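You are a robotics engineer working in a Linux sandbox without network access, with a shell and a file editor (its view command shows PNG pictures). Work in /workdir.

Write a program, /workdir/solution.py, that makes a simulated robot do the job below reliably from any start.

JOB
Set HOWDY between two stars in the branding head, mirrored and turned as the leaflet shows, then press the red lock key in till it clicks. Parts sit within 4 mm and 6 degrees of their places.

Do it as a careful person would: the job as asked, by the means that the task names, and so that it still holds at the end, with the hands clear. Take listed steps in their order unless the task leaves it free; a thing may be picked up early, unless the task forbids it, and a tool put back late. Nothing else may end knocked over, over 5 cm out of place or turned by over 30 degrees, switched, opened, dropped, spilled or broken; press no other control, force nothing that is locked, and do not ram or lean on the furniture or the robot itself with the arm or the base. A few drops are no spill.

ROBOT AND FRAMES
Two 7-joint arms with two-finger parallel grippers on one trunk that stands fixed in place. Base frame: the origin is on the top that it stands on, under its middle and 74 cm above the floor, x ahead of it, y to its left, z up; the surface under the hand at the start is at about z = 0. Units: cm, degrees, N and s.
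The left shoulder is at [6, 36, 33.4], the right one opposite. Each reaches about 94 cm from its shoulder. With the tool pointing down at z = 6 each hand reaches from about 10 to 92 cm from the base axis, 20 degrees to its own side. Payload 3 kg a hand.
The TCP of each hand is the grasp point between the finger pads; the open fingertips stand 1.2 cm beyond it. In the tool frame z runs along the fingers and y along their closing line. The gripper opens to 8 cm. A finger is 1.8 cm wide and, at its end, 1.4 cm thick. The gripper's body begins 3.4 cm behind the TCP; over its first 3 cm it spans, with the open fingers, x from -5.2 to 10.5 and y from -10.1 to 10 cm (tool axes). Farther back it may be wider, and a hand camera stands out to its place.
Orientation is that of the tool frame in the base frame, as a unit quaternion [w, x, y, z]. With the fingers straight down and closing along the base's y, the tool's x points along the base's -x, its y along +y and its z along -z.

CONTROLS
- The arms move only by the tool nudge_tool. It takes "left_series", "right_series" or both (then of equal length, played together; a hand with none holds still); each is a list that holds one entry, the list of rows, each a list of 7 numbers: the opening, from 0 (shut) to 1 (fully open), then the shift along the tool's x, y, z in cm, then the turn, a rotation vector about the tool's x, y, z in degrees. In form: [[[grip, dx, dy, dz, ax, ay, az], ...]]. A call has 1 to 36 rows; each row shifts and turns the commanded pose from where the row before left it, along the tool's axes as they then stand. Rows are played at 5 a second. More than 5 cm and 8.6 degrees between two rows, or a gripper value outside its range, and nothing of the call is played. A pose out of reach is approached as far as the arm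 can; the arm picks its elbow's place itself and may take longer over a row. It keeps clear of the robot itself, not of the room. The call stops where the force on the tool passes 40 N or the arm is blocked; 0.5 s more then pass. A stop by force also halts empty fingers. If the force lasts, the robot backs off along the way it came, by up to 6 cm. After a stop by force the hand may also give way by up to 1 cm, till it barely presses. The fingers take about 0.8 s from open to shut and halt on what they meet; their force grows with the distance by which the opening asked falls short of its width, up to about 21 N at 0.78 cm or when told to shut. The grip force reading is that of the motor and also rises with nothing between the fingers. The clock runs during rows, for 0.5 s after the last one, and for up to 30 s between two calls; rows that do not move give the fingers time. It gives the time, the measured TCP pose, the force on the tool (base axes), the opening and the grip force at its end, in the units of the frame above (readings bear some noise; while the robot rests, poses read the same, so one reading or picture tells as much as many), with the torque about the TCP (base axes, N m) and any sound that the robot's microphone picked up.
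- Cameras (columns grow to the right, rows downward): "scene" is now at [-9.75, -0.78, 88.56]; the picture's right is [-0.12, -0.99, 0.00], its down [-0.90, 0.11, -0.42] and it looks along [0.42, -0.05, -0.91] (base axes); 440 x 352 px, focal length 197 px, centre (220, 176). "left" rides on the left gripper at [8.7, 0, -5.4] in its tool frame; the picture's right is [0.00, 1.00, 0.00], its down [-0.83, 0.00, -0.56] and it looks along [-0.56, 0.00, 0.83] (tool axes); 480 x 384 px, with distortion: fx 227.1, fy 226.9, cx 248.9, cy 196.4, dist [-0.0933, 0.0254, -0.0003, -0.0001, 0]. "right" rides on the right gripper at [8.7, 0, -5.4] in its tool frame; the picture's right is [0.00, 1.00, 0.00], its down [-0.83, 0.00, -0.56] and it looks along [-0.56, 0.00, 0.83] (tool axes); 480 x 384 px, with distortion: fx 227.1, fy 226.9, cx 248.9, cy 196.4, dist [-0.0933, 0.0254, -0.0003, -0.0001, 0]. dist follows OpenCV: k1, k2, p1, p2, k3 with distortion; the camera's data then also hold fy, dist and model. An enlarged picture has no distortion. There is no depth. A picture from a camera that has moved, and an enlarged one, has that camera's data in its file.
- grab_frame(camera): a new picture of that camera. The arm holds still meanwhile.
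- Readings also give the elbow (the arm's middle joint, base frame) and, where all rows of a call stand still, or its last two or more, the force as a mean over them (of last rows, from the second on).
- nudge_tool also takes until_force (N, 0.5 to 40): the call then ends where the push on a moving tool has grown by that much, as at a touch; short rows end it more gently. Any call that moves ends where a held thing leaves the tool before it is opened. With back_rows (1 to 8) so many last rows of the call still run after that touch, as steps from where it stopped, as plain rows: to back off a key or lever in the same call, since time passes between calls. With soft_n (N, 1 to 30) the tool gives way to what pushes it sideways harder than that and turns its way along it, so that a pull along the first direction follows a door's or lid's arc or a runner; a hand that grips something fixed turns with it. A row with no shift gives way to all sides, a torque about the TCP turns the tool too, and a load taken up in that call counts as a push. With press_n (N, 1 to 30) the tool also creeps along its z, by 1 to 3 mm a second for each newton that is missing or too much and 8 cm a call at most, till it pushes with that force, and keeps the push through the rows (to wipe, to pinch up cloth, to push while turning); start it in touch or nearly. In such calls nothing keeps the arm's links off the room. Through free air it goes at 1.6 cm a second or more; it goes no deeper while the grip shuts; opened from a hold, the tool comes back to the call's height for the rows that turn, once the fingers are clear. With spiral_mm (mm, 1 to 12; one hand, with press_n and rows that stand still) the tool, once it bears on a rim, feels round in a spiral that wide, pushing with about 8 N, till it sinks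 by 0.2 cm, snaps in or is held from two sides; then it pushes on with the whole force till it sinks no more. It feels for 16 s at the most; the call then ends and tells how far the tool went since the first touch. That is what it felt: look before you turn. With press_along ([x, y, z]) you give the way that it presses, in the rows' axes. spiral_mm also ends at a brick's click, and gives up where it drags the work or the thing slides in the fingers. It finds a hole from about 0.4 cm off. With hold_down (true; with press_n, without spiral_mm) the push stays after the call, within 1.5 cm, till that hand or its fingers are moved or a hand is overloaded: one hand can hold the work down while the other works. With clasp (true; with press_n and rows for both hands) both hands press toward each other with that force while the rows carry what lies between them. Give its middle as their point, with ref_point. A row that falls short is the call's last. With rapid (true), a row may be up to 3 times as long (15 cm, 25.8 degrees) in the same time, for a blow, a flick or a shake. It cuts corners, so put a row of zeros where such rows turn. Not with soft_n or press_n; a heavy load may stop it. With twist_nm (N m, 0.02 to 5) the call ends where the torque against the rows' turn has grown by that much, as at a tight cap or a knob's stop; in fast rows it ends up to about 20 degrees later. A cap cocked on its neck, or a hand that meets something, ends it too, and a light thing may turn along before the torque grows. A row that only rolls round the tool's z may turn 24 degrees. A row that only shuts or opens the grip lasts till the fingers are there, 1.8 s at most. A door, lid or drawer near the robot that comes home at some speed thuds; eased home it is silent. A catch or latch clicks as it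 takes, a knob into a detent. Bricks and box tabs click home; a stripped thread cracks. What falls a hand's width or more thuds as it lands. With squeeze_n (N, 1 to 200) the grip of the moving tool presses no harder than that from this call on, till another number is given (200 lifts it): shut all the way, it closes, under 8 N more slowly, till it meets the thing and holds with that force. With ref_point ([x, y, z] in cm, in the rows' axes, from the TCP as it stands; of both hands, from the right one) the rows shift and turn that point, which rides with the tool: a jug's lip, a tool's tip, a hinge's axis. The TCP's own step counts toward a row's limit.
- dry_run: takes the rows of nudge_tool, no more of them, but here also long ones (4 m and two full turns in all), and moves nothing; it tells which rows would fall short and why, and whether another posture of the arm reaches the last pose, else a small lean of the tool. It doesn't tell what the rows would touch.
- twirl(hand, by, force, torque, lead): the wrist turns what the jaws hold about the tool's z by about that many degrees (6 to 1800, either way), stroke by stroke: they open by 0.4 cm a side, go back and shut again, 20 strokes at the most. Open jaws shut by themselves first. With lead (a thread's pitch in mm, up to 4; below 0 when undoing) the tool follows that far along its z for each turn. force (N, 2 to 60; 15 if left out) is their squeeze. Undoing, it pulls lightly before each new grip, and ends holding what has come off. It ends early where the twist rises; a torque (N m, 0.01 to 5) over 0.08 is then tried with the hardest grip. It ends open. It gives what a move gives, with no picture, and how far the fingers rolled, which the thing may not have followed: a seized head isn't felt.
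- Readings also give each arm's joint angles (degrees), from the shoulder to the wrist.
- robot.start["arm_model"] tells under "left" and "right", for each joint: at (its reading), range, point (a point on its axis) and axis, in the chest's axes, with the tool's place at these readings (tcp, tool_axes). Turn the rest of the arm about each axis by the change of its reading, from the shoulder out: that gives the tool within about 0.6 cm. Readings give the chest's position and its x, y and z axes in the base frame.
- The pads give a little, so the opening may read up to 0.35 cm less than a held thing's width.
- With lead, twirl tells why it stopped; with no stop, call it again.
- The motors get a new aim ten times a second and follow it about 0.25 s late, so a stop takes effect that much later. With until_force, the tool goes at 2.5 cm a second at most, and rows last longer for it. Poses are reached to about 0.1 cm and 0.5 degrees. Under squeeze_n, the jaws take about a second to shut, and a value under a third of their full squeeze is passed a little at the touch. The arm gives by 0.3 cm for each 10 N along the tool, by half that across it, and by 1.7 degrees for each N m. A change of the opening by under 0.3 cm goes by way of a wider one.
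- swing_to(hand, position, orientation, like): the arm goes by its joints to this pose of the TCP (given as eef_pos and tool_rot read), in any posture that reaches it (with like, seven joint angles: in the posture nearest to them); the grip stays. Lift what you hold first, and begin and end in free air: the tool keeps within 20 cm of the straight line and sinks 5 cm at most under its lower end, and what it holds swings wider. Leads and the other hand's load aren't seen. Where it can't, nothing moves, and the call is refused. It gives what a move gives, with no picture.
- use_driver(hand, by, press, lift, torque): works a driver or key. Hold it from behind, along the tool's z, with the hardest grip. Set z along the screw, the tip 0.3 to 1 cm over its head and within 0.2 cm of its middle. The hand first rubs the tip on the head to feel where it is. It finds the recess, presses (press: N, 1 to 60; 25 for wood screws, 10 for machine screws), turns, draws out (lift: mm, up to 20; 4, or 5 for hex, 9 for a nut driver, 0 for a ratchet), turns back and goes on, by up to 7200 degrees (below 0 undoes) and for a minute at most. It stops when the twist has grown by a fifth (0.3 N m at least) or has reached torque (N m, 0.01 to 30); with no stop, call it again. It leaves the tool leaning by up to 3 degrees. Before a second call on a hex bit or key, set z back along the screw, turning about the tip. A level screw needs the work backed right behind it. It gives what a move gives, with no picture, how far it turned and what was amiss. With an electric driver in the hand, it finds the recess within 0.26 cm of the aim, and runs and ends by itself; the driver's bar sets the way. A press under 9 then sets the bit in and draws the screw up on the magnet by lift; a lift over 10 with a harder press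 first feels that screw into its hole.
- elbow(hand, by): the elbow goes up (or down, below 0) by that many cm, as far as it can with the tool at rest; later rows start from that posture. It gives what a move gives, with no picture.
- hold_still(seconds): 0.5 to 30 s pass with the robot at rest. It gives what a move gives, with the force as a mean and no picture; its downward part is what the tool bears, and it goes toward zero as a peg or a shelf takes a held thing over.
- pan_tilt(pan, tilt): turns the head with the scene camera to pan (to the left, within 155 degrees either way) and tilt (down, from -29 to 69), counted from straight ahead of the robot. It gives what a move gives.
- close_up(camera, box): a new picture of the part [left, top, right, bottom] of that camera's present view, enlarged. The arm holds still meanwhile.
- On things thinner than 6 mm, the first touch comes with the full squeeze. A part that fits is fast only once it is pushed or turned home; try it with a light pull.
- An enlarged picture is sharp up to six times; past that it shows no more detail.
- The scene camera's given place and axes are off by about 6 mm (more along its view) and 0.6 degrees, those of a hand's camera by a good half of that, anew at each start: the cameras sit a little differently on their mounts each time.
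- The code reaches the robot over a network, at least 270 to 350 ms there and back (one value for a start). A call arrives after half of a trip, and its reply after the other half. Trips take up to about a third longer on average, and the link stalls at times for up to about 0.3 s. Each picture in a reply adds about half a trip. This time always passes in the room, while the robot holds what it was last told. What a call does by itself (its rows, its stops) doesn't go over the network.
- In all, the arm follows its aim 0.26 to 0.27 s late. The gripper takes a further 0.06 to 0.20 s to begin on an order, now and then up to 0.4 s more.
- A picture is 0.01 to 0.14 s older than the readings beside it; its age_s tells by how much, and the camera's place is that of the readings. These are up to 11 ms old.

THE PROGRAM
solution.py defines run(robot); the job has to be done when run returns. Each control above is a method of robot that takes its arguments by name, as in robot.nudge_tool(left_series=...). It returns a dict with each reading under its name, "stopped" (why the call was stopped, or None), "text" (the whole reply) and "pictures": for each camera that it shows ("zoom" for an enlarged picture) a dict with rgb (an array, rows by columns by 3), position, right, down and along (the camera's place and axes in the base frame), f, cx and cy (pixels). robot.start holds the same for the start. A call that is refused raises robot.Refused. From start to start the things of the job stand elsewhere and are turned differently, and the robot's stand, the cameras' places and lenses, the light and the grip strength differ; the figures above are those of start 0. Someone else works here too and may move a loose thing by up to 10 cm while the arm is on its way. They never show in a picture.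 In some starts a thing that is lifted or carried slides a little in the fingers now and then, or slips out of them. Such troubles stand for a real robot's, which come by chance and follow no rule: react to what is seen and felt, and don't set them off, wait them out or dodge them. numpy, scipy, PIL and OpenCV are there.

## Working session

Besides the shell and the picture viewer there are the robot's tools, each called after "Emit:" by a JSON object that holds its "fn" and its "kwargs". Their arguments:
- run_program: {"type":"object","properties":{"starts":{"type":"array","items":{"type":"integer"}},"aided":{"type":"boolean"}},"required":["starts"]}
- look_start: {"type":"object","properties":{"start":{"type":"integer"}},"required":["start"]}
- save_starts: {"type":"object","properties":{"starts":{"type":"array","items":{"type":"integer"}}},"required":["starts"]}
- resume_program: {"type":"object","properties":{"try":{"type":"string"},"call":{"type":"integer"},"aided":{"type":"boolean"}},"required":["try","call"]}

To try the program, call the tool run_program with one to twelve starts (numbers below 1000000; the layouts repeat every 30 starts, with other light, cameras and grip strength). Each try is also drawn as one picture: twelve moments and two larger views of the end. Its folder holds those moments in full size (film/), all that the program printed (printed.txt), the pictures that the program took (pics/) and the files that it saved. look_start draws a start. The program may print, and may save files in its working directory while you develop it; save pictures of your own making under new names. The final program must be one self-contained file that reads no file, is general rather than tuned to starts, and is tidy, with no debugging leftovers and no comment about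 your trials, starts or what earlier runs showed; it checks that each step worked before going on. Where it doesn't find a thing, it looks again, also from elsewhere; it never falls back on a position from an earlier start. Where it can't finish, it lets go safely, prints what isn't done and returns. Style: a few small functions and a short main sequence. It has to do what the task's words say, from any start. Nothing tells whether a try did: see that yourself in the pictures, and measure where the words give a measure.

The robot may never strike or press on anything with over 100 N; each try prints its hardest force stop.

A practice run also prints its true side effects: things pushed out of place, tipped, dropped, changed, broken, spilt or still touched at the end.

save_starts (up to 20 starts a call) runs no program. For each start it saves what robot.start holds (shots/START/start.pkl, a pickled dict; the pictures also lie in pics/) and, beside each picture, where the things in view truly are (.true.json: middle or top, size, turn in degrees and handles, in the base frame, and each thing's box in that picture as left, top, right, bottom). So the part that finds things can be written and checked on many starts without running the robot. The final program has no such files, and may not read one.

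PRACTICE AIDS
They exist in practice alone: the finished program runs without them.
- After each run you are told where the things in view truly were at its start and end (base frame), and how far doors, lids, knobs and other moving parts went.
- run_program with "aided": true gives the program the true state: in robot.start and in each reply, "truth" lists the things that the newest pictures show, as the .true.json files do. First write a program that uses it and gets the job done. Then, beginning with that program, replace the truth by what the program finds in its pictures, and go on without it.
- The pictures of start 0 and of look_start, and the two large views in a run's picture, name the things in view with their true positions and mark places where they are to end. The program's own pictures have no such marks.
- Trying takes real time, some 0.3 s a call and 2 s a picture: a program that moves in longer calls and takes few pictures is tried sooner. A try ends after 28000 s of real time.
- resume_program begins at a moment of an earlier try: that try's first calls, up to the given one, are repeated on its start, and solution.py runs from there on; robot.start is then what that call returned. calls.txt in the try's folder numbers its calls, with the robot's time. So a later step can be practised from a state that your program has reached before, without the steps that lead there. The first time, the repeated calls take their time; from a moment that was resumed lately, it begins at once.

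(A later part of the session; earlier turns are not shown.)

```bash
cd /workdir && cat build.sh && wc -l p_*.py && cat p_geo.py p_arm.py
```

```text
cd /workdir; cat p_geo.py p_arm.py p_things.py p_see.py p_fit.py p_survey.py p_plan.py p_look.py p_job.py > solution.py
[ "$1" = dev ] && cat dev_log.py >> solution.py
python3 -c "import ast;ast.parse(open('solution.py').read())"; wc -l solution.py
  265 p_arm.py
  163 p_fit.py
   73 p_geo.py
  201 p_job.py
  199 p_look.py
  154 p_plan.py
  143 p_see.py
   81 p_survey.py
  123 p_things.py
 1402 total
"""Set the stars and HOWDY in the branding head in the leaflet's order, then press the key home.

Lengths are in cm and angles in degrees. A frame is a 4 x 4 pose in the robot's base frame.
"""
from contextlib import suppress
from dataclasses import dataclass
from functools import cache
from itertools import product, repeat
from operator import itemgetter

import cv2
import numpy as np
from numpy.lib.stride_tricks import sliding_window_view
from numpy.linalg import inv, norm
from scipy.ndimage import distance_transform_edt, label
from scipy.spatial.transform import Rotation

ATTEMPTS = 30
RANDOM = np.random.default_rng(0)
UPRIGHT = np.eye(4)


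class Setback(Exception):
    """A step did not work out."""


# ---------------------------------------------------------------- geometry

def shift(x=0, y=0, z=0):
    frame = np.eye(4)
    frame[:3, 3] = x, y, z
    return frame


def motion(six):
    """The frames for shifts and rotation vectors, given as rows of six numbers."""
    six = np.asarray(six, float)
    frames = np.tile(np.eye(4), six.shape[:-1] + (1, 1))
    frames[..., :3, :3] = Rotation.from_rotvec(six[..., 3:], degrees=True).as_matrix()
    frames[..., :3, 3] = six[..., :3]
    return frames


def turn(axis, degrees):
    return motion(np.eye(6)[3 + 'xyz'.index(axis)] * degrees)


def gap(start, goal):
    """The shift and the rotation vector from one frame to another, in the first one's axes."""
    step = inv(start) @ goal
    return step[:3, 3], Rotation.from_matrix(step[:3, :3]).as_rotvec(degrees=True)


def apply(frames, points):
    return np.asarray(points) @ np.swapaxes(frames[..., :3, :3], -1, -2) + frames[..., None, :3, 3]


def lattice(*values):
    return np.array(list(product(*map(np.atleast_1d, values))), float)


def box_distance(points, frame, size):
    beyond = np.abs((points - frame[:3, 3]) @ frame[:3, :3]) - np.divide(size, 2)
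    return norm(np.maximum(beyond, 0), axis=-1) + np.minimum(beyond.max(-1), 0)


def tool_axes(yaw, lean=0):
    """Fingers down, leaning about their closing line; a lean above 0 raises the camera."""
    return turn('z', yaw) @ turn('y', lean + 180)


def bearing(direction):
    return np.degrees(np.arctan2(direction[1], direction[0]))


# ---------------------------------------------------------------- arms

FINGERTIP = 1.23
HOVER = 9.0
FLOOR = 6.5
HAND = np.vstack([lattice((-3, 3), np.linspace(-10.1, 10.1, 9), (-3.4, -7)),
                  lattice(-5.2, (-3, 0, 3), (-4.45, -8)),
                  lattice(9.2, (-2.5, 0, 2.5), -4.5), lattice(11.2, (-2.5, 0, 2.5), (-7.8, -10))])
HAND_BALLS = np.vstack([(0, 0, -25, 5.5), (0, 0, -19, 6.5), (0, 0, -13, 5), (8.8, 0, -6.8, 2.8), (-3, 0, -6.5, 3.1),
                        lattice(0, (-7, -2.4, 2.4, 7), -7, 3.9), lattice(0, (-2, 2), -1, 2.5)])
RADII = np.r_[10.5, 9, 5.8, 6.7, 6.7, 6.7, 6.3, 6.3, 6.5, 6, 6.2, 5.3, HAND_BALLS[:, 3]]
MOVING, UP_TO_WRIST, UP_TO_FINGERS = slice(5, None), slice(5, 12), slice(5, -2)
# Postures to start the search from: elbow up, elbow aside, wrist turned over, arm bent round its own foot.
SEEDS = np.array([(0, 25, 0, 120, 0, 40, 0),
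                  (70, 25, -70, 120, 0, 40, 0), (-70, 25, 70, 120, 0, 40, 0),
                  (0, 17, 0, 160, 143, 0, 0), (0, 17, 0, 160, -143, 0, 0),
                  (103, 78, -78, 155, 55, 105, 0), (-103, 78, 78, 155, -55, 105, 0)], float)


def strain(value, least, ample):
    """A cost that is 0 from an ample value on, 1 at the least one and endless below that."""
    return np.where(value < least, np.inf, np.maximum((ample - value) / (ample - least), 0) ** 2)


class Chain:
    """The kinematics of one arm, for many postures at once."""

    def __init__(self, start, name):
        model = start['arm_model'][name]
        self.at = np.array(model['at'])
        self.low, self.high = np.transpose(model['range'])
        self.points = np.array(model['point']) + start['chest position']
        self.axes = model['axis'] / norm(model['axis'], axis=1, keepdims=True)
        self.tip = shift(*np.add(model['tcp'], start['chest position']))
        self.tip[:3, :3] = Rotation.from_matrix(np.transpose(model['tool_axes'])).as_matrix()
        self.screws = np.zeros((7, 4, 4))
        self.screws[:, :3, :3] = np.cross(np.eye(3), self.axes[:, None])
        self.screws[:, :3, 3] = np.cross(self.points, self.axes)

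    def forward(self, joints):
        """The tool's frame, a point on each joint's axis, and the axes."""
        angles = np.radians(joints - self.at)[..., None, None]
        links = np.eye(4) + np.sin(angles) * self.screws + (1 - np.cos(angles)) * (self.screws @ self.screws)
        for k in range(1, 7):
            links[:, k] = links[:, k - 1] @ links[:, k]
        points = apply(links, self.points[:, None])[:, :, 0]
        return links[:, 6] @ self.tip, points, (links[..., :3, :3] @ self.axes[..., None])[..., 0]

    def balls(self, joints):
        """The centres of the balls of RADII that cover the arm, from its foot to its hand."""
        tool, points, axes = self.forward(joints)
        shoulder, arm, elbow, _, wrist = np.swapaxes(points[:, 1:6], 0, 1)
        along = axes[:, 4] * np.sign((axes[:, 4] * (wrist - elbow)).sum(1, keepdims=True))
        hinge, knee, knuckle = 6.8 * axes[:, 1], 5 * axes[:, 3], 8 * axes[:, 5]
        foot = shoulder * (1, 0.98, 0)
        links = [foot + (-0.3, 0, 3.6), foot + (0.6, 0, 13.2), shoulder - (0, 0, 11) - hinge / 3,
                 shoulder + hinge, shoulder - hinge, (shoulder + arm) / 2, elbow + knee, elbow - knee,
                 wrist - 24 * along, wrist - 11 * along + knuckle * 0.7, wrist + knuckle, wrist]
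        return np.hstack([np.stack(links, 1), apply(tool, HAND_BALLS[:, :3])])

    def play(self, joints):
        """How far the joints are from their limits."""
        return np.minimum(joints - self.low, self.high - joints).min(-1)

    def aim(self, goals, seeds):
        """The seed postures, with the first and the last joint turned toward the goals."""
        out = goals[:, :2, 3] - 20 * goals[:, :2, 2] - self.points[0, :2]
        joints = seeds.copy()
        joints[:, 0] += np.sign(self.axes[0, 2]) * np.degrees(np.arctan2(out[:, 1], out[:, 0]))
        tool, _, axes = self.forward(joints)
        side = np.cross(tool[:, :3, 1], goals[:, :3, 1]) * axes[:, 6]
        joints[:, 6] = np.degrees(np.arctan2(side.sum(1), (tool[:, :3, 1] * goals[:, :3, 1]).sum(1)))
        return joints

    def solve(self, goals, joints):
        """Postures near the given ones that reach the goals, and the play that is left to their joints."""
        joints, middle = joints.copy(), (self.low[6] + self.high[6]) / 2
        for ease in np.r_[np.zeros(4), np.full(12, 0.5), np.zeros(3)]:
            joints[:, 6] = (joints[:, 6] - middle + 180) % 360 + middle - 180
            tool, points, axes = self.forward(joints)
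            twist = np.cross(tool[:, :3, :3], goals[:, :3, :3], axis=1).sum(2) / 2
            error = np.hstack([goals[:, :3, 3] - tool[:, :3, 3], 30 * twist])[..., None]
            effect = np.radians(np.dstack([np.cross(axes, tool[:, None, :3, 3] - points), 30 * axes]))
            jacobian = np.swapaxes(effect, 1, 2)
            away = ease * (np.maximum(self.low + 20 - joints, 0) + np.minimum(self.high - 20 - joints, 0))
            need = error - jacobian @ away[..., None]
            step = (effect @ np.linalg.solve(jacobian @ effect + 5e-4 * np.eye(6), need))[..., 0] + away
            joints += step / np.maximum(1, np.abs(step).max(1, keepdims=True) / 25)
        facing = (tool[:, :3, :3] * goals[:, :3, :3]).sum((1, 2)) > 2.9
        return joints, np.where(facing & (norm(error[..., 0], axis=1) < 0.2), self.play(joints), -99)


class Arm:
    """One arm with its gripper and its camera. It moves only while the other one is parked."""

    def __init__(self, robot, name, walls):
        self.robot, self.name, self.walls, self.state = robot, name, walls, robot.start
        self.chain = Chain(robot.start, name)
        self.side = np.sign(self.chain.points[0, 1])
        self.lens = robot.start['pictures'][name]
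        self.mount = inv(self.tcp) @ given_frame(self.lens)
        self.correction, self.calibrated = np.eye(4), False
        self.opening, self.other, self.sounds = 8.0, None, ''
        self.balked, self.way_back = np.empty((0, 4, 4)), None
        self.home = np.array([0, -25, 70 * self.side * np.sign(self.chain.axes[2, 2]), 115, 0, 70, 0])

    def read(self, what):
        return np.array(self.state[f'{self.name}_{what}'])

    @property
    def joints(self):
        return self.read('joint angles')

    @property
    def tcp(self):
        frame = shift(*self.read('eef_pos'))
        frame[:3, :3] = Rotation.from_quat(np.roll(self.read('tool_rot'), -1)).as_matrix()
        return frame

    @property
    def parked(self):
        return np.abs(self.joints - self.home).max() < 20

    @property
    def holds(self):
        return self.opening == 0 and self.read('gripper_width') > 0.8

    def clearance(self, joints, other, at_work=False):
        """How far the arm keeps from the room and how far from the robot. At work the hand may come closer."""
        balls, theirs = self.chain.balls(joints), self.other.chain.balls(other[None])
        floor, low, wide = (0, UP_TO_WRIST, UP_TO_FINGERS) if at_work else (FLOOR, MOVING, MOVING)
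        room = [balls[:, low, 2] - RADII[low] - floor]
        room += [box_distance(balls[:, wide], *box) - RADII[wide] for box in self.walls]
        body = [(norm(balls[:, first:, None] - near[:, None], axis=-1) - RADII[:near.shape[1]]).min(2)
                - RADII[first:] for first, near in ((9, balls[:, :6]), (5, theirs))]
        return np.hstack(room).min(1), np.hstack(body).min(1)

    def dislike(self, goals):
        """A cost for the tool frames that are like those which the arm has failed to reach."""
        apart = (goals[:, None] - self.balked)[:, :, :3] ** 2
        return 3 * np.exp(-8 * apart[..., :3].sum((2, 3)) - apart[..., :2, 3].sum(2) / 16).sum(1)

    def balk(self, goal, reason):
        self.balked = np.append(self.balked, [goal], 0)
        raise Setback(f'the {self.name} arm {reason}')

    def postures(self, goals, rise=0, seeds=len(SEEDS)):
        """The best posture at each goal, or so high above it that the tool can sink to it, and its cost."""
        tried = np.repeat(goals, seeds, 0)
        joints = self.chain.aim(tried, np.tile(SEEDS[:seeds], (len(goals), 1)))
        cost = np.zeros(len(tried))
        for height in (0, rise / 2, rise) if rise else (0,):
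            live = np.isfinite(cost)
            if live.any():
                joints[live], play = self.chain.solve(shift(z=height) @ tried[live], joints[live])
                room, body = self.clearance(joints[live], self.other.home, height < rise)
                strains = 2 * strain(play, 5, 20) + strain(room, 0, 2) + 3 * strain(body, 0, 4.5)
                cost[live] = np.maximum(cost[live], strains)
        cost += np.abs(joints[:, [2, 4]]).sum(1) / 150 + np.abs(joints - self.joints).sum(1) / 800
        best = cost.reshape(-1, seeds).argmin(1) + seeds * np.arange(len(goals))
        return joints[best], cost[best] + self.dislike(goals)

    def route(self, goal, direct):
        """Postures that lead from the present one to the goal with nothing in the way, or None."""
        def spare(joints):
            return (np.transpose(self.clearance(joints, self.other.joints)) - least).min(1)

        def passable(a, b):
            return spare(np.linspace(a, b, 2 + int(np.abs(b - a).max() / 2))).min() > 0

        start = self.joints
        least = np.minimum(np.min(self.clearance(np.array([start, goal]), self.other.joints), 1), (0, 3)) - 0.3
        if direct and passable(start, goal):
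            return [start, goal]
        for spread in (8, 16, 30, 50, 70):
            vias = start + RANDOM.random((400, 1)) * (goal - start) + RANDOM.normal(0, spread, (400, 7))
            vias = vias[(self.chain.play(vias) > 8) & (spare(vias) > 2)]
            vias = sorted(vias, key=lambda via: norm(via - start) + norm(via - goal))[:30]
            firsts = [via for via in vias if passable(start, via)]
            lasts = [via for via in vias if passable(via, goal)]
            for first, last in sorted(product(firsts, lasts), key=lambda pair: norm(np.subtract(*pair)))[:30]:
                if passable(first, last):
                    return [start, first, last, goal]
        return None

    def follow(self, route, leg):
        """Swing along a route in legs of so many degrees. Tells whether the robot agreed to all of them."""
        for start, end in zip(route, route[1:]):
            legs = int(np.ceil(np.abs((end - start) / (1, 1, 1, 1, 1, 1, 2)).max() / leg))
            for posture in np.linspace(start, end, legs + 1)[1:]:
                tool = self.chain.forward(posture[None])[0][0]
                quaternion = np.roll(Rotation.from_matrix(tool[:3, :3]).as_quat(), 1)
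                try:
                    self.call('swing_to', hand=self.name, position=tool[:3, 3].tolist(),
                              orientation=quaternion.tolist(), like=posture.tolist())
                except self.robot.Refused:
                    return False
                if self.state['stopped']:
                    self.balk(tool, self.state['stopped'])
        return True

    def swing(self, goal):
        """Go to a posture by the joints, round whatever is in the way."""
        if goal is not self.home and not self.other.parked:
            self.other.swing(self.other.home)
        for leg, direct in ((20 if self.holds else 60, True), (20, True), (20, False)):
            route = self.route(goal, direct)
            if route and self.follow(route, leg):
                return
        self.balk(self.chain.forward(goal[None])[0][0], 'found no free way')

    def call(self, control, **arguments):
        self.state = getattr(self.robot, control)(**arguments)
        self.sounds += str(self.state.get('heard') or '')

    def move(self, goal, step=3.0, **options):
        """Go straight to a frame in rows of that length. Tells whether nothing stopped the tool."""
        way, twist = gap(self.tcp, goal)
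        count = min(33, int(np.ceil(max(norm(way) / step, norm(twist) / 6, 1))))
        back = Rotation.from_rotvec(-twist / count, degrees=True).as_matrix()
        rows = [[*np.linalg.matrix_power(back, k) @ way / count, *twist / count] for k in range(count)]
        self.nudge(rows + [[0] * 6] * 2, **options)
        return not self.state['stopped']

    def nudge(self, rows, **options):
        series = [[[self.opening / 8, *map(float, row)] for row in rows]]
        self.call('nudge_tool', **{f'{self.name}_series': series}, **options)

    def rise(self, height):
        self.move(shift(z=height) @ self.tcp, 1.5)

    def rise_to(self, level):
        if self.tcp[2, 3] < level:
            self.rise(level - self.tcp[2, 3])

    def settle(self, goal, within=0.06, step=3.0, slack=0.4):
        """Go to a frame and correct what is left over."""
        for _ in range(4):
            self.move(goal, step, until_force=5)
            way, twist = gap(self.tcp, goal)
            if self.state['stopped'] or norm(way) < within and norm(twist) < 0.6:
                break
        if norm(way) > slack or norm(twist) > 2:
            self.balk(goal, 'stopped short')

        self.opening = opening
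        self.nudge([[0] * 6] * 2)
        return float(self.read('gripper_width'))

    def release(self):
        self.set_grip(self.read('gripper_width') + PLAY)
        self.rise(HOVER)

    def look(self, target, size):
        """An enlarged picture, about so many cm wide, of a point."""
        local = apply(inv(self.tcp @ self.mount @ self.correction), [target])[0]
        scale = self.lens['f'] / max(local[2], 1)
        whole = np.array(self.lens['rgb'].shape[1::-1])
        half = whole / 2 * np.clip(size * scale / whole[0], 1 / 6, 1)
        middle = np.clip(local[:2] * scale + (self.lens['cx'], self.lens['cy']), half, whole - half)
        box = np.round([*middle - half, *middle + half]).astype(int).tolist()
        return View(self.robot.close_up(camera=self.name, box=box)['pictures']['zoom'], self)
```

```bash
cd /workdir && cat p_things.py p_plan.py
```

```text
# ---------------------------------------------------------------- the things of the job

ORDER = ('star', 'Y', 'D', 'W', 'O', 'H', 'star', 'key')
WIDTHS = dict(star=2.15, Y=1.45, D=1.6, W=2.4, O=1.9, H=1.75, A=2.05, E=1.3, L=1.2, key=1.4)
SYMMETRIC = ('O', 'H', 'key')
HEAD = np.array([18, 5.5, 2.5])
CHANNEL = np.array([15, 2.2, 0.9])
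CORNERS = np.array([(1, 1), (-1, 1), (-1, -1), (1, -1)])
KEY_PLACE = 6.72
BOARD_TOP = 0.8
FLOORS = np.array([0, BOARD_TOP, HEAD[2] - CHANNEL[2], HEAD[2]])
LYING = [turn('x', 90), turn('y', 90), turn('x', -90), turn('y', -90)]
FACE_DOWN = turn('x', 180)
SIDES = [UPRIGHT, FACE_DOWN, *LYING]
PLAY = 1.0
TRUNK = shift(-2, 0, 50), (16, 14, 100)
MAP_CORNER, MAP_SCALE, MAP_SHAPE = np.array([2, -66]), 4, (240, 528)


@dataclass(eq=False)
class Part:
    """A type or the key. Its frame is at its middle, with z to its face and y to the top of its letter."""
    kind: str
    frame: np.ndarray

    @property
    def size(self):
        return np.array([WIDTHS[self.kind], 2.0, 3.4 if self.kind == 'key' else 2.3])

    def span(self, direction):
        return np.abs(direction) @ self.size

    @property
    def middle(self):
        return self.frame[:3, 3]

    @property
    def height(self):
        return self.span(self.frame[2, :3])

    def on(self, floor):
        """The same part, resting on a floor of that height."""
        return Part(self.kind, shift(z=floor + self.height / 2 - self.frame[2, 3]) @ self.frame)

    def levelled(self):
        """The same part, tipped onto its nearest side."""
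        up = self.frame[2, :3]
        return Part(self.kind, self.frame @ motion([0, 0, 0, *np.degrees(np.cross(np.round(up), up))]))


class Bench:
    """What is known of the table. The head's frame is under its middle, with x to LOCK and y to the handle."""

    def __init__(self, robot):
        self.walls = [TRUNK]
        self.arms = left, right = [Arm(robot, name, self.walls) for name in ('left', 'right')]
        left.other, right.other = right, left
        self.head, self.leaflet, self.centre_line = None, None, None
        self.loose, self.seated, self.vain_looks = [], [], []
        self.clutter = np.zeros(MAP_SHAPE)

    def slots(self, kind):
        """The frames in which a part of that kind is the next one in the row."""
        x = KEY_PLACE if kind == 'key' else sum(map(WIDTHS.get, self.seated)) + (WIDTHS[kind] - CHANNEL[0]) / 2
        slot = Part(kind, self.head @ shift(x)).on(HEAD[2] - CHANNEL[2]).frame
        return np.array([slot, slot @ turn('z', 180)] if kind in SYMMETRIC else [slot])

    def row(self):
        length = sum(map(WIDTHS.get, self.seated))
        return self.head @ shift((length - CHANNEL[0]) / 2, 0, 2.7), (length, HEAD[1], 2.1)

    def handle(self):
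        return [(self.head @ shift(0, 5.5, 1.35), (1.1, 5.6, 1.1)), (self.head @ shift(0, 13.1, 1.35), (2.7, 10, 2.7))]

    def leaflet_box(self, margin):
        return self.leaflet @ turn('x', -27) @ shift(0, 7 - margin, 15), (42 + 2 * margin, 14, 34)

    def low_boxes(self):
        """The head, its handle, the leaflet, the row of types and the loose parts, as frames and sizes."""
        boxes = [(self.head @ shift(z=HEAD[2] / 2), HEAD), *self.handle(), self.leaflet_box(-0.7)]
        return boxes + [self.row()] * bool(self.seated) + [(part.frame, part.size) for part in self.loose]

    def may_hold_part(self, point):
        """Whether a point is clear of the robot's trunk and feet, the leaflet and the handle."""
        gaps = [box_distance(point, *box) for box in (TRUNK, self.leaflet_box(-0.7), *self.handle())]
        return min(gaps + [norm((point - arm.chain.points[0])[:2]) - 9 for arm in self.arms]) > 0

    def is_vacant(self, points, apart):
        """Whether points lie outside the row and so far apart from the known loose parts."""
        vacant = box_distance(points, *self.row()) > (0.3 if self.seated else -np.inf)
        for part in self.loose:
            vacant &= norm((points - part.middle)[..., :2], axis=-1) > apart
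        return vacant

    def is_on_head(self, points):
        return box_distance(points * (1, 1, 0), self.head, HEAD) < 0

    def free_radius(self, points):
        """How far the table is bare round these points."""
        cells = np.clip((points[..., :2] - MAP_CORNER) * MAP_SCALE, 0, np.subtract(MAP_SHAPE, 1)).astype(int)
        return self.clutter[cells[..., 0], cells[..., 1]]

    def is_own_ground(self, points):
        """Whether points lie clear of the other work, which stands at the table's left end."""
        return points[..., 1] < self.centre_line + 44

    def clutter_height(self, points):
        """On the job's own ground lie only its flat boards; beside it, other work may stand higher."""
        return np.where(self.is_own_ground(points), BOARD_TOP + 0.3, 3.3)

    def free_spots(self):
        """The middles of the largest bare pieces of table, each with its radius."""
        spots = lattice(range(18, 52), self.centre_line + np.arange(-44, 45), 0)
        radii = np.min([self.free_radius(spots)] + [box_distance(spots, *box) for box in self.walls]
                       + [box_distance(spots, *box) for box in self.low_boxes()], 0)
        found = []
        while radii.max() > 4 and len(found) < 8:
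            best = radii.argmax()
            found.append((*spots[best, :2], radii[best]))
            radii[norm(spots - spots[best], axis=1) < 10] = 0
        return found


# ---------------------------------------------------------------- planning

PAD = lattice(np.linspace(-0.8, 0.8, 7), 0, np.linspace(-0.4, 1.15, 7))
LEANS = (0, 12, -12, 25, -25, -32, 38, -38, 44, 50, 56)
LIMITS = (3.5, 5, 8, 13)


@dataclass
class Way:
    """One carry: the arm, the tool's frame in the part's, the part's goal, the postures above both ends."""
    cost: float
    arm: Arm
    grip: np.ndarray
    goal: np.ndarray
    above_start: np.ndarray
    above_goal: np.ndarray


def fingers(opening):
    """Points on the edges of both fingers, in the tool's frame."""
    slope = [lattice((-1, 0, 1), 1.4 - 0.65 * z, z) for z in (-0.7, -1.35, -2)]
    one = np.vstack([lattice((-0.9, 0, 0.9), (0, 0.7, 1.4), (FINGERTIP, 0)), *slope])
    one[:, 1] += opening / 2
    return np.vstack([one, one * (1, -1, 1)])


def grips(part, skews):
    """Grips across the part, square to its sides or skew by these angles, in its frame, and their costs."""
    found, frame = [], part.frame
    for axis, skew, flip in product(np.argsort(np.abs(frame[2, :3]))[:2], skews, (0, 180)):
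        yaw = np.degrees(np.arctan2(-frame[0, axis], frame[1, axis]))
        level = inv(frame) @ shift(*part.middle) @ turn('z', yaw + flip + skew)
        aside, awry = max(0.4, part.span(level[:3, 0]) / 2 - 0.8), abs(skew) / 10 + 12 * frame[2, axis] ** 2
        for lean, offset, depth in [*product(LEANS, (0, aside, -aside), (1.05, 1.5)), (0, 0, 0.42)]:
            tip = shift(offset, 0, part.height / 2 - depth + 0.9 * abs(np.sin(np.radians(lean))))
            grip = level @ tip @ tool_axes(0, lean) @ shift(z=-FINGERTIP)
            cover = np.mean(box_distance(apply(grip, PAD) * (1, 1, 1.07), UPRIGHT, part.size) < 0)
            if cover > 0.3 or depth < 1:
                found.append((awry + abs(lean) / 50 + abs(offset) / 4 + 1 - cover + 2 * (depth < 1), grip))
    return np.array([grip for _, grip in found]), np.array([cost for cost, _ in found])


def crowding(bench, tools, openings, floors):
    """A cost for how near the hand, at these frames and opened so wide, comes to things and to these floors."""
    tips, body = apply(tools, np.array([fingers(opening) for opening in openings])), apply(tools, HAND)
    gaps = [tips[..., 2] - np.reshape(floors, (-1, 1)), body[..., 2] - 0.2,
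            np.maximum(bench.free_radius(body) - 1, body[..., 2] - bench.clutter_height(body))]
    gaps += [box_distance(np.hstack([tips, body]), *box) for box in bench.low_boxes()]
    return strain(np.hstack(gaps).min(1), 0.12, 0.4)


def grip_crowding(bench, part, frames, held):
    """The crowding of the opened hand in these grips on the part at these frames."""
    floors = frames[..., 2, 3] - part.span(frames[..., 2, :3]) / 2
    return crowding(bench, frames @ held, part.span(held[:, :3, 1]) + PLAY, floors)


def one_of_each(tools, costs):
    """Of all tool frames that share their axes and about their place the cheapest one, by rising cost."""
    order = np.argsort(costs)[:np.isfinite(costs).sum()]
    keys = np.hstack([np.round(tools[:, :3, :3] * 20).reshape(-1, 9), np.round(tools[:, :2, 3] / 4)])
    return order[np.sort(np.unique(keys[order], axis=0, return_index=True)[1])]


def ways(bench, part, held, costs, goals, goal_costs, limit):
    """The carries within a limit of cost that bring the part to a goal in one of the grips; the cheapest first."""
    costs, found = costs + grip_crowding(bench, part, part.frame, held), []
    held, costs = held[costs < limit], costs[costs < limit]
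    tools = goals[:, None] @ held
    for arm in bench.arms:
        starts, start_costs = arm.postures(part.frame @ held, HOVER)
        totals = goal_costs[:, None] + costs + start_costs + 0.4 * arm.parked
        to, by = np.nonzero((tools[..., 2, 2] < -0.55) & (totals < limit))
        if len(to):
            totals = totals[to, by] + grip_crowding(bench, part, goals[to], held[by])
            best = one_of_each(tools[to, by], totals)[:150]
            to, by = to[best], by[best]
            ends, end_costs = arm.postures(tools[to, by], HOVER, 3 if len(best) < 50 else 1)
            found += map(Way, totals[best] + end_costs, repeat(arm), held[by], goals[to], starts[by], ends)
    return sorted((way for way in found if way.cost < limit), key=lambda way: way.cost)


def ways_to_slot(bench, part, limit):
    """The carries to the part's slot, with the fingers across the channel and about upright."""
    held, costs = grips(part, [0])
    costs[(np.abs(held[:, 1, 1]) < 0.9) | (held[:, 2, 2] > -0.88)] = np.inf
    slots = bench.slots(part.kind)
    return ways(bench, part, held, costs, slots, np.zeros(len(slots)), limit)


def ways_to_table(bench, part, attitudes, limit):
    """The carries that leave the part on the bare table in one of the attitudes. It may tip the last bit."""
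    goals, costs, tip = [], [], 4 if part.kind == 'key' else 8
    for (x, y, radius), attitude, yaw in product(bench.free_spots(), attitudes, range(0, 360, 45)):
        tipped = attitude @ motion([0, 0, 0, *tip * np.cross(part.frame[2, :3], attitude[2, :3])])
        goals.append(Part(part.kind, shift(x, y) @ turn('z', yaw) @ tipped).on(0).frame)
        costs.append(3 * strain(radius, 0, 12))
    only_moved = abs(part.frame[2, 2] - attitudes[0][2, 2]) < 0.5
    held = grips(part, (0, 20, -20, 40, -40) if only_moved else [0])
    return ways(bench, part, *held, np.reshape(goals, (-1, 4, 4)), np.array(costs), limit + 1.5)


def plan(bench, part, carries, limit):
    """The first of so many carries that end in the part's slot and keep within a limit of cost, or None."""
    if carries == 1:
        return next(iter(ways_to_slot(bench, part, limit)), None)
    tried = set()
    for way in ways_to_table(bench, part, [UPRIGHT] if carries == 2 else LYING, limit):
        if len(tried) < 10 and way.goal.tobytes() not in tried:
            tried.add(way.goal.tobytes())
            if plan(bench, Part(part.kind, way.goal).levelled().on(0), carries - 1, limit):
                return way
    return None


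def next_carry(bench, part, due):
    """The part's next carry, or None, and whether it ends in the slot. Easy carries go before few carries."""
    up = part.frame[2, 2]
    if not due:
        return next(iter(ways_to_table(bench, part, [UPRIGHT] if up > 0.5 else LYING, LIMITS[-1])), None), False
    for limit, carries in product(LIMITS, (1, 2) if up > 0.999 else (2, 3) if up > -0.9 else [3]):
        if way := plan(bench, part, carries, limit):
            return way, carries == 1
    return None, False


def easiest(bench, tools, costs, purpose):
    """Of these tool frames the one that is easiest to sink to, with the arm and its posture above it."""
    options = [(cost + extra + arm.parked, tool, arm, posture) for arm in bench.arms
               for posture, cost, extra, tool in zip(*arm.postures(tools, HOVER), costs, tools)]
    cost, *best = min(options, key=itemgetter(0))
    if not np.isfinite(cost):
        raise Setback(f'no arm can reach {purpose}')
    return best


def touches(bench, part):
    """Frames for the shut fingertips on a part's top, and their costs."""
    top, choices = shift(z=part.height / 2) @ shift(*part.middle), lattice((0, -0.5, 0.5), (0, -0.5, 0.5), LEANS[:5])
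    tools = np.array([top @ shift(x, y) @ tool_axes(yaw, lean) @ shift(0.9 * np.sign(lean), 0, -FINGERTIP)
                      for yaw in range(0, 360, 30) for x, y, lean in choices])
    costs = np.tile(norm(choices / (0.7, 0.7, 25), axis=1), 12)
    return tools, costs + crowding(bench, tools, np.zeros(len(tools)), 0)


def way_out(bench, part):
    """A short level shift that takes a part away from what stands round it. Chance decides among equals."""
    moves = 3 * np.c_[ROUND[:-1], np.zeros(len(ROUND) - 1)]
    paths = part.middle + np.linspace(0, 1, 5)[:, None, None] * moves
    gaps = np.array([box_distance(paths, *box) for box in bench.low_boxes()])
    blocked = (gaps < np.minimum(gaps[:, :1], 1.7) - 0.1).any((0, 1))
    return moves[np.argmax(gaps[:, -1].min(0) - 10 * blocked + RANDOM.normal(0, 0.3, len(moves)))]
```

```bash
cd /workdir && cat p_look.py p_job.py
```

```text
# ---------------------------------------------------------------- looking about

CAMERA_TILT = 34


def in_sight(bench, eyes, point):
    """Whether neither an arm's foot nor a tall thing stands between each eye and the point."""
    lines = np.linspace(eyes, point, 12)[:-1]
    gaps = [box_distance(lines, *box) for box in bench.walls]
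    for arm in bench.arms:
        foot = zip(arm.chain.balls(arm.home[None])[0, :6], RADII)
        gaps += [norm(lines - ball, axis=2) - radius for ball, radius in foot]
    return np.min(gaps, (0, 1)) > 0


def aim_camera(bench, arms, point, yaws, tilt, distances):
    """Bring a camera to the easiest of these views of a point. Gives its arm and yaw, or None."""
    choices, options = lattice(yaws, distances), []
    for arm in arms:
        tools = np.array([shift(*point) @ tool_axes(yaw, CAMERA_TILT - tilt) @ shift(*-arm.mount[:3] @ (0, 0, far, 1))
                          for yaw, far in choices])
        postures, costs = arm.postures(tools)
        costs += choices[:, 1] / 15 + 1.5 * arm.parked
        costs[~in_sight(bench, (tools @ arm.mount)[:, :3, 3], point)] = np.inf
        options += [(cost, arm, yaw, posture) for cost, (yaw, _), posture in zip(costs, choices, postures)]
    for cost, arm, yaw, posture in sorted(options, key=lambda option: option[0])[:3]:
        with suppress(Setback):
            if np.isfinite(cost):
                arm.swing(posture)
                return arm, yaw
    return None


def overview(bench):
    """Pictures of the whole table from high above, from slightly other places each time."""
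    bench.walls[1:] = [(shift(70, 0, 13), (56, 200, 26))]
    views, aside = [], RANDOM.uniform(-3, 3)
    for arm in sorted(bench.arms, key=lambda arm: arm.parked):
        for y in np.array([48, 24, 0]) * arm.side + aside:
            tool = shift(36, y, 42) @ tool_axes(0, 28) @ shift(*-arm.mount[:3, 3])
            postures, costs = arm.postures(tool[None])
            if np.isfinite(costs[0]):
                arm.swing(postures[0])
                arm.set_grip(8)
                views += [arm.look((x, y, 1), 35) for x in (20, 43)]
    return views


def calibrate(bench, arm):
    """Find how the camera truly sits on the hand, and where the head is, from several views of the head."""
    middle, along, views = (bench.head @ shift(z=HEAD[2]))[:3, 3], bearing(bench.head[:, 0]), []
    for yaw, tilt, far in ((0, 35, 19), (45, 10, 38), (90, 20, 24), (135, 25, 32), (180, 35, 19)):
        if aim_camera(bench, [arm], middle, along + yaw + np.array([-10, 0, 10]), tilt, [far, far + 4]):
            views.append(arm.look(middle, 22))

    def place(numbers, view):
        moved = motion(numbers[:, 6:] @ np.eye(6)[[0, 1, 5]])
        return view.frame @ inv(motion(numbers[:, :6])) @ inv(view.frame) @ bench.head @ moved

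    spread = (0.3, 0.3, 0.6, 0.4, 0.4, 0.4, 0.5, 0.5, 2)
    numbers, scores = fit(views, outline('head'), place, spread, smears=(0.4, 0.2, *FINE), count=300)
    if len(views) < 3 or scores.min() < 0.5:
        raise Setback(f'the {arm.name} camera did not see the head where it was expected')
    bench.head = bench.head @ motion(numbers[0, 6:] @ np.eye(6)[[0, 1, 5]])
    arm.correction, arm.calibrated = arm.correction @ motion(numbers[0, :6]), True


def walk_round(bench, point):
    """Slanting close pictures of a point from one side after the other."""
    yaws = np.arange(0, 360, 15) + RANDOM.uniform(0, 15)
    while len(yaws) and (aimed := aim_camera(bench, bench.arms, point, yaws, 48, (24, 30, 40, 55))):
        arm, yaw = aimed
        yaws = yaws[np.abs((yaws - yaw + 180) % 360 - 180) > 40]
        yield arm.look(point, 9).hide_behind(bench.low_boxes())


def inspect(bench, point, reach, kinds):
    """The part within reach of a point that is not known yet, or None. The kinds are those looked for."""
    places, views, part, score = around(point, reach), [], None, 0
    places = places[bench.is_vacant(places, 1.3) & (bench.is_on_head(places) == (places[:, 2] > BOARD_TOP))]
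    for view in walk_round(bench, point) if len(places) else ():
        views.append(view)
        if len(views) > 1:
            part, score = level_part(views, places, kinds)
            if score > SURE:
                break
    if len(views) > 1 and score <= SURE and bench.is_own_ground(point):
        other, rival = tumbled_part(views, places, kinds)
        if rival > score + DOUBT:
            part, score = other, rival
    return part if score > LIKELY and bench.is_vacant(part.middle, 1.2) else None


def shows_top(view, part):
    """Whether a picture shows the key's red, or the type's own letter, where the part's top should be."""
    top = part.frame @ shift(z=part.size[2] / 2)
    if part.kind == 'key':
        return sample(level_tones(view), view.project(top[None, None, :3, 3]))[0, 0, 1] > 0.25
    read, match = read_face(view, top, 0.2, 360)
    return read.kind == part.kind and match > 0.75


def is_seated(views, kind, slot, within):
    """Whether the pictures show the top of such a part in that slot."""
    top = outline(kind)[outline(kind)[:, 0, 2] > 0.9]
    frame, score = fit_frame(views, top, slot, (0.2, 0.1, 0.15, 0, 0, 2), slot)
    way, twist = gap(slot, frame)
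    in_place = score > 0.5 and norm(way[:2]) < within and abs(way[2]) < 0.5 and norm(twist) < 5
    return in_place and any(shows_top(view, Part(kind, frame)) for view in views)


def head_in(views, head, spread):
    """The head's frame as the pictures show it near the given one."""
    head, score = fit_frame(views, outline('head'), head, (spread, spread, 0, 0, 0, 4 * spread))
    if not views or score < 0.45:
        raise Setback('the head is not where it was')
    return head


def check_row(bench):
    """Look at the head from two sides, and count the parts that sit in their slots."""
    middle, views = (bench.head @ shift(z=HEAD[2]))[:3, 3], []
    for yaws in ((60, 90, 120), (-20, 0, 20, 160, 180, 200)):
        if aimed := aim_camera(bench, bench.arms, middle, bearing(bench.head[:, 0]) + np.array(yaws), 20, [26, 32]):
            views.append(aimed[0].look(middle, 21))
    bench.head, bench.seated = head_in(views, bench.head, 0.4), []
    for kind in ORDER:
        if not is_seated(views, kind, bench.slots(kind)[0], 0.45):
            break
        bench.seated.append(kind)


def missing(bench):
    kinds = list(ORDER[len(bench.seated):])
    for part in bench.loose:
        if part.kind in kinds:
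            kinds.remove(part.kind)
    return kinds


def promising(bench, found, colour, least):
    """The spots of a colour, the likeliest first. Those by known parts or looked at in vain come late."""
    def promise(point, excess):
        vain = sum(norm(point - other) < 2 for other in bench.vain_looks)
        return excess + 0.4 * bench.is_own_ground(point) + 0.6 * bench.is_vacant(point, 2.4) - 0.15 * vain

    ranked = sorted(((point, promise(point, excess @ colour)) for point, excess, _ in found
                     if excess @ colour > least), key=itemgetter(1), reverse=True)
    return [point for point, _ in ranked]


def add_standing_types(bench, sights, reach):
    """Read the letters near points in their pictures; a weak reading must stand on a block. Gives the new sights."""
    read = [(*read_face(view, shift(*point[:2], 2.7), reach), view) for point, view in sights]
    added = []
    for part, match, view in sorted(read, key=itemgetter(1), reverse=True):
        if match > 0.84 and bench.is_vacant(part.middle, 1.6) and view.inset(part.middle + (0, 0, 1.1)) > 8:
            if match > 0.9 or fit_frame([view], outline(part.kind), part.frame, (0.2, 0.2, 0.5, 0, 0, 4))[1] > 0.45:
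                bench.loose.append(part)
                added.append((part.middle, view))
    return added


def list_parts(bench, views):
    """Read the standing types in the overview, then look closely at red and brassy spots till all is found."""
    found = [spot for view in views for spot in spots(view) if bench.may_hold_part(spot[0])]
    bench.loose = []
    sights = add_standing_types(bench, [(point, view) for point, _, view in found], 1.6)
    add_standing_types(bench, [(point[:2] + 2.5 * aside, view) for point, view in sights for aside in ROUND[:40:5]], 1)
    for wanted, colour, least in ((['key'], (0, 1, 0), 0.4), (STROKES, (0, -1, 1), 0.06)):
        tried = []
        while (kinds := [kind for kind in missing(bench) if kind in wanted]) and len(tried) < 10:
            fresh = [p for p in promising(bench, found, colour, least) if all(norm(p - q) > 2 for q in tried)]
            if not fresh:
                break
            tried.append(fresh[0])
            if part := inspect(bench, fresh[0], 2.2, kinds):
                bench.loose.append(part)
            else:
                bench.vain_looks.append(fresh[0])


def survey(bench):
    """Find the head, the leaflet, the bare table, the parts already set and those still loose."""
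    views = overview(bench)
    first_time = bench.head is None
    bench.head, bench.leaflet, bench.clutter = find_head(views), find_leaflet(views), bare_table(views)
    if first_time:
        bench.centre_line = bench.head[1, 3]
    bench.walls[1:] = [bench.leaflet_box(2)]
    bench.walls += [(shift(50, bench.centre_line + side, 13), (40, 40, 26)) for side in (-80, 80)]
    for arm in sorted(bench.arms, key=lambda arm: arm.parked):
        if not arm.calibrated:
            calibrate(bench, arm)
    if not first_time:
        check_row(bench)
    list_parts(bench, views)


# ---------------------------------------------------------------- handling

def relocate(bench, arm, part, grip, spread):
    """Correct a resting part's frame from a close picture by the hand that is about to grip it."""
    view = arm.look(part.middle, 7).hide_behind(bench.low_boxes())
    frame, score = fit_frame([view], outline(part.kind), part.frame, (spread, spread, 0, 0, 0, 10 * spread))
    if score < 0.55:
        arm.balk(part.frame @ grip, f'does not see the {part.kind} where it was')
    part.frame = frame


def check_hold(arm):
    if not arm.holds:
        raise Setback('the part slipped out of the fingers')


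def take(bench, part, way):
    """Home in on the part by sight, grip it and lift it."""
    arm, span = way.arm, part.span(way.grip[:3, 1])
    arm.swing(way.above_start)
    arm.set_grip(span + PLAY)
    for spread, height in ((0.25, 3), (0.12, 1.5)):
        relocate(bench, arm, part, way.grip, spread)
        arm.settle(shift(z=height) @ part.frame @ way.grip, 0.1)
    arm.settle(part.frame @ way.grip, 0.1, step=0.4, slack=0.6)
    way.grip, arm.way_back = inv(part.frame) @ arm.tcp, (way.above_start, arm.tcp)
    if not part.size[np.abs(way.grip[:3, 1]) > 0.1].min() - 0.45 < arm.set_grip(0) < span + 0.3:
        arm.release()
        raise Setback(f'the fingers did not close on the {part.kind} as they should')
    arm.rise(HOVER)
    check_hold(arm)


def put_down(arm, above, tool):
    """Carry what the hand holds to a posture, lower it till it touches near that tool frame, and let go."""
    arm.swing(above)
    check_hold(arm)
    if arm.move(shift(z=2.5) @ tool, until_force=4):
        arm.move(shift(z=-0.5) @ tool, 0.2, until_force=2.5)
    arm.release()


def pull_clear(bench, part):
    """Draw a part that the fingers cannot get round into the open, with the shut fingertips on its top."""
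    tool, arm, posture = easiest(bench, *touches(bench, part), f'the {part.kind}')
    move = shift(*way_out(bench, part))
    arm.swing(posture)
    arm.set_grip(0)
    arm.settle(shift(z=0.8) @ tool, 0.1)
    arm.move(shift(z=-0.6) @ tool, 0.2, until_force=2.5)
    arm.move(move @ arm.tcp, 0.15, press_n=5)
    arm.rise(HOVER)
    return Part(part.kind, move @ part.frame)


def in_hand(arm, part, grip):
    """The tool's frame in that of the part which it holds in about that grip, as a picture shows it."""
    check_hold(arm)
    tool = arm.tcp
    expected = tool @ inv(grip)
    view = arm.look(expected[:3, 3], 6)
    frame, score = fit_frame([view], outline(part.kind), expected, (0.08, 0.08, 0.2, 0, 3, 0), tool)
    if score < 0.55:
        raise Setback(f'the {part.kind} does not sit in the fingers as it should')
    return inv(frame) @ tool


def enter(arm, part, planned, entry):
    """Line the part up over the channel and lower it in."""
    for aside in (0, 0.07, -0.07, 0.14, -0.14):
        for _ in range(2):
            grip = in_hand(arm, part, planned)
            arm.settle(entry @ shift(0, aside, 2.8) @ grip)
        arm.move(entry @ shift(0, aside, 0.15) @ grip, 0.2, until_force=8)
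        if (arm.tcp @ inv(grip))[2, 3] - entry[2, 3] < 0.45:
            return
        arm.rise(2)
    raise Setback(f'the {part.kind} does not go into the channel')


def slide(arm, goal):
    """Push gently toward a frame till the tool gets no farther."""
    for push in range(6):
        before = arm.tcp
        if arm.move(goal, 0.06, until_force=6.5) or push and norm(gap(before, arm.tcp)[0]) < 0.05:
            break


def seen_from_above(bench, arm, frame):
    """A frame that belongs to the head, as the camera of the hand above it shows it."""
    under = (arm.tcp @ arm.mount)[:3, 3] * (1, 1, 0) + (0, 0, HEAD[2])
    view = arm.look(0.4 * under + 0.6 * frame[:3, 3], 19)
    return head_in([view], bench.head, 0.1) @ inv(bench.head) @ frame


def seat(bench, part, way):
    """Set the held part into the channel, slide it against the row and see that it sits there."""
    arm, along = way.arm, bench.head[:3, 0] * (part.kind != 'key')
    arm.swing(way.above_goal)
    slot = seen_from_above(bench, arm, way.goal)
    enter(arm, part, way.grip, shift(*0.8 * along) @ slot)
    slide(arm, shift(*-1.2 * along) @ arm.tcp)
    arm.release()
    if not is_seated([arm.look(slot[:3, 3], 7)], part.kind, slot, 0.35):
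        raise Setback(f'the {part.kind} does not sit in its slot')


def next_part(bench):
    """The part to handle now, and whether its slot is ready for it. What lies loose on the head goes first."""
    kind = ORDER[len(bench.seated)]
    strays = [part for part in bench.loose if part.kind in ORDER and bench.is_on_head(part.middle)]
    strays.sort(key=lambda part: -part.middle @ bench.head[:3, 0])
    parts = strays + [part for part in bench.loose if part.kind == kind]
    if not parts:
        raise Setback(f'the {kind} was not found')
    bench.loose.remove(parts[0])
    return parts[0], parts[0].kind == kind and len(strays) < 2


def set_next(bench):
    """Set the next part of the row; one that lies badly is first stood up or moved to a better place."""
    part, due = next_part(bench)
    kind = part.kind
    for _ in range(6):
        part = inspect(bench, part.middle, 1.4, [kind])
        if not part or part.kind != kind:
            raise Setback(f'the {kind} is not where it was')
        way, last = next_carry(bench, part, due)
        if not way:
            part = pull_clear(bench, part)
            continue
        take(bench, part, way)
        if last:
            seat(bench, part, way)
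            bench.seated.append(kind)
            return
        put_down(way.arm, way.above_goal, way.goal @ way.grip)
        part = Part(kind, way.goal)
        if not due:
            bench.loose.append(part)
            return
    raise Setback(f'the {kind} could not be stood up')


def clicked(bench):
    return any(word in arm.sounds for arm in bench.arms for word in ('snap', 'click'))


def lock(bench):
    """Press on the key with the shut fingertips till it clicks."""
    check_row(bench)
    if len(bench.seated) < len(ORDER):
        raise Setback('the row is not complete')
    top = bench.slots('key')[0] @ shift(z=1.7)
    tools = np.array([top @ tool_axes(yaw) @ shift(z=-FINGERTIP) for yaw in range(0, 360, 90)])
    tool, arm, posture = easiest(bench, tools, np.zeros(len(tools)), 'the key')
    arm.swing(posture)
    arm.set_grip(0)
    tool = seen_from_above(bench, arm, tool)
    arm.settle(shift(z=0.8) @ tool)
    for force in (8, 8, 10):
        arm.move(shift(z=-1.5) @ tool, 0.1, until_force=force)
        if clicked(bench):
            break
    arm.rise(HOVER)
    if not clicked(bench):
        raise Setback('the key did not click')


def clear_hands(bench):
    """Lift both hands out of the work, put back what they still hold and park them."""
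    for arm in bench.arms:
        if not arm.parked:
            arm.rise_to(37 if bench.head is None else 14)
        if arm.holds:
            put_down(arm, *arm.way_back)
    for arm in sorted(bench.arms, key=lambda arm: -arm.side * arm.tcp[1, 3]):
        if not arm.parked:
            arm.swing(arm.home)


def run(robot):
    bench = Bench(robot)
    for _ in range(ATTEMPTS):
        try:
            clear_hands(bench)
            survey(bench)
            while len(bench.seated) < len(ORDER):
                set_next(bench)
            lock(bench)
            break
        except (Setback, robot.Refused) as setback:
            print('Looking again, since', setback)
    with suppress(Setback, robot.Refused):
        clear_hands(bench)
    if clicked(bench) and len(bench.seated) == len(ORDER):
        print('Done: the row is set and the key has clicked.')
    else:
        print('Not done:', *(f'set the {kind},' for kind in ORDER[len(bench.seated):]), 'press the key home.')
```

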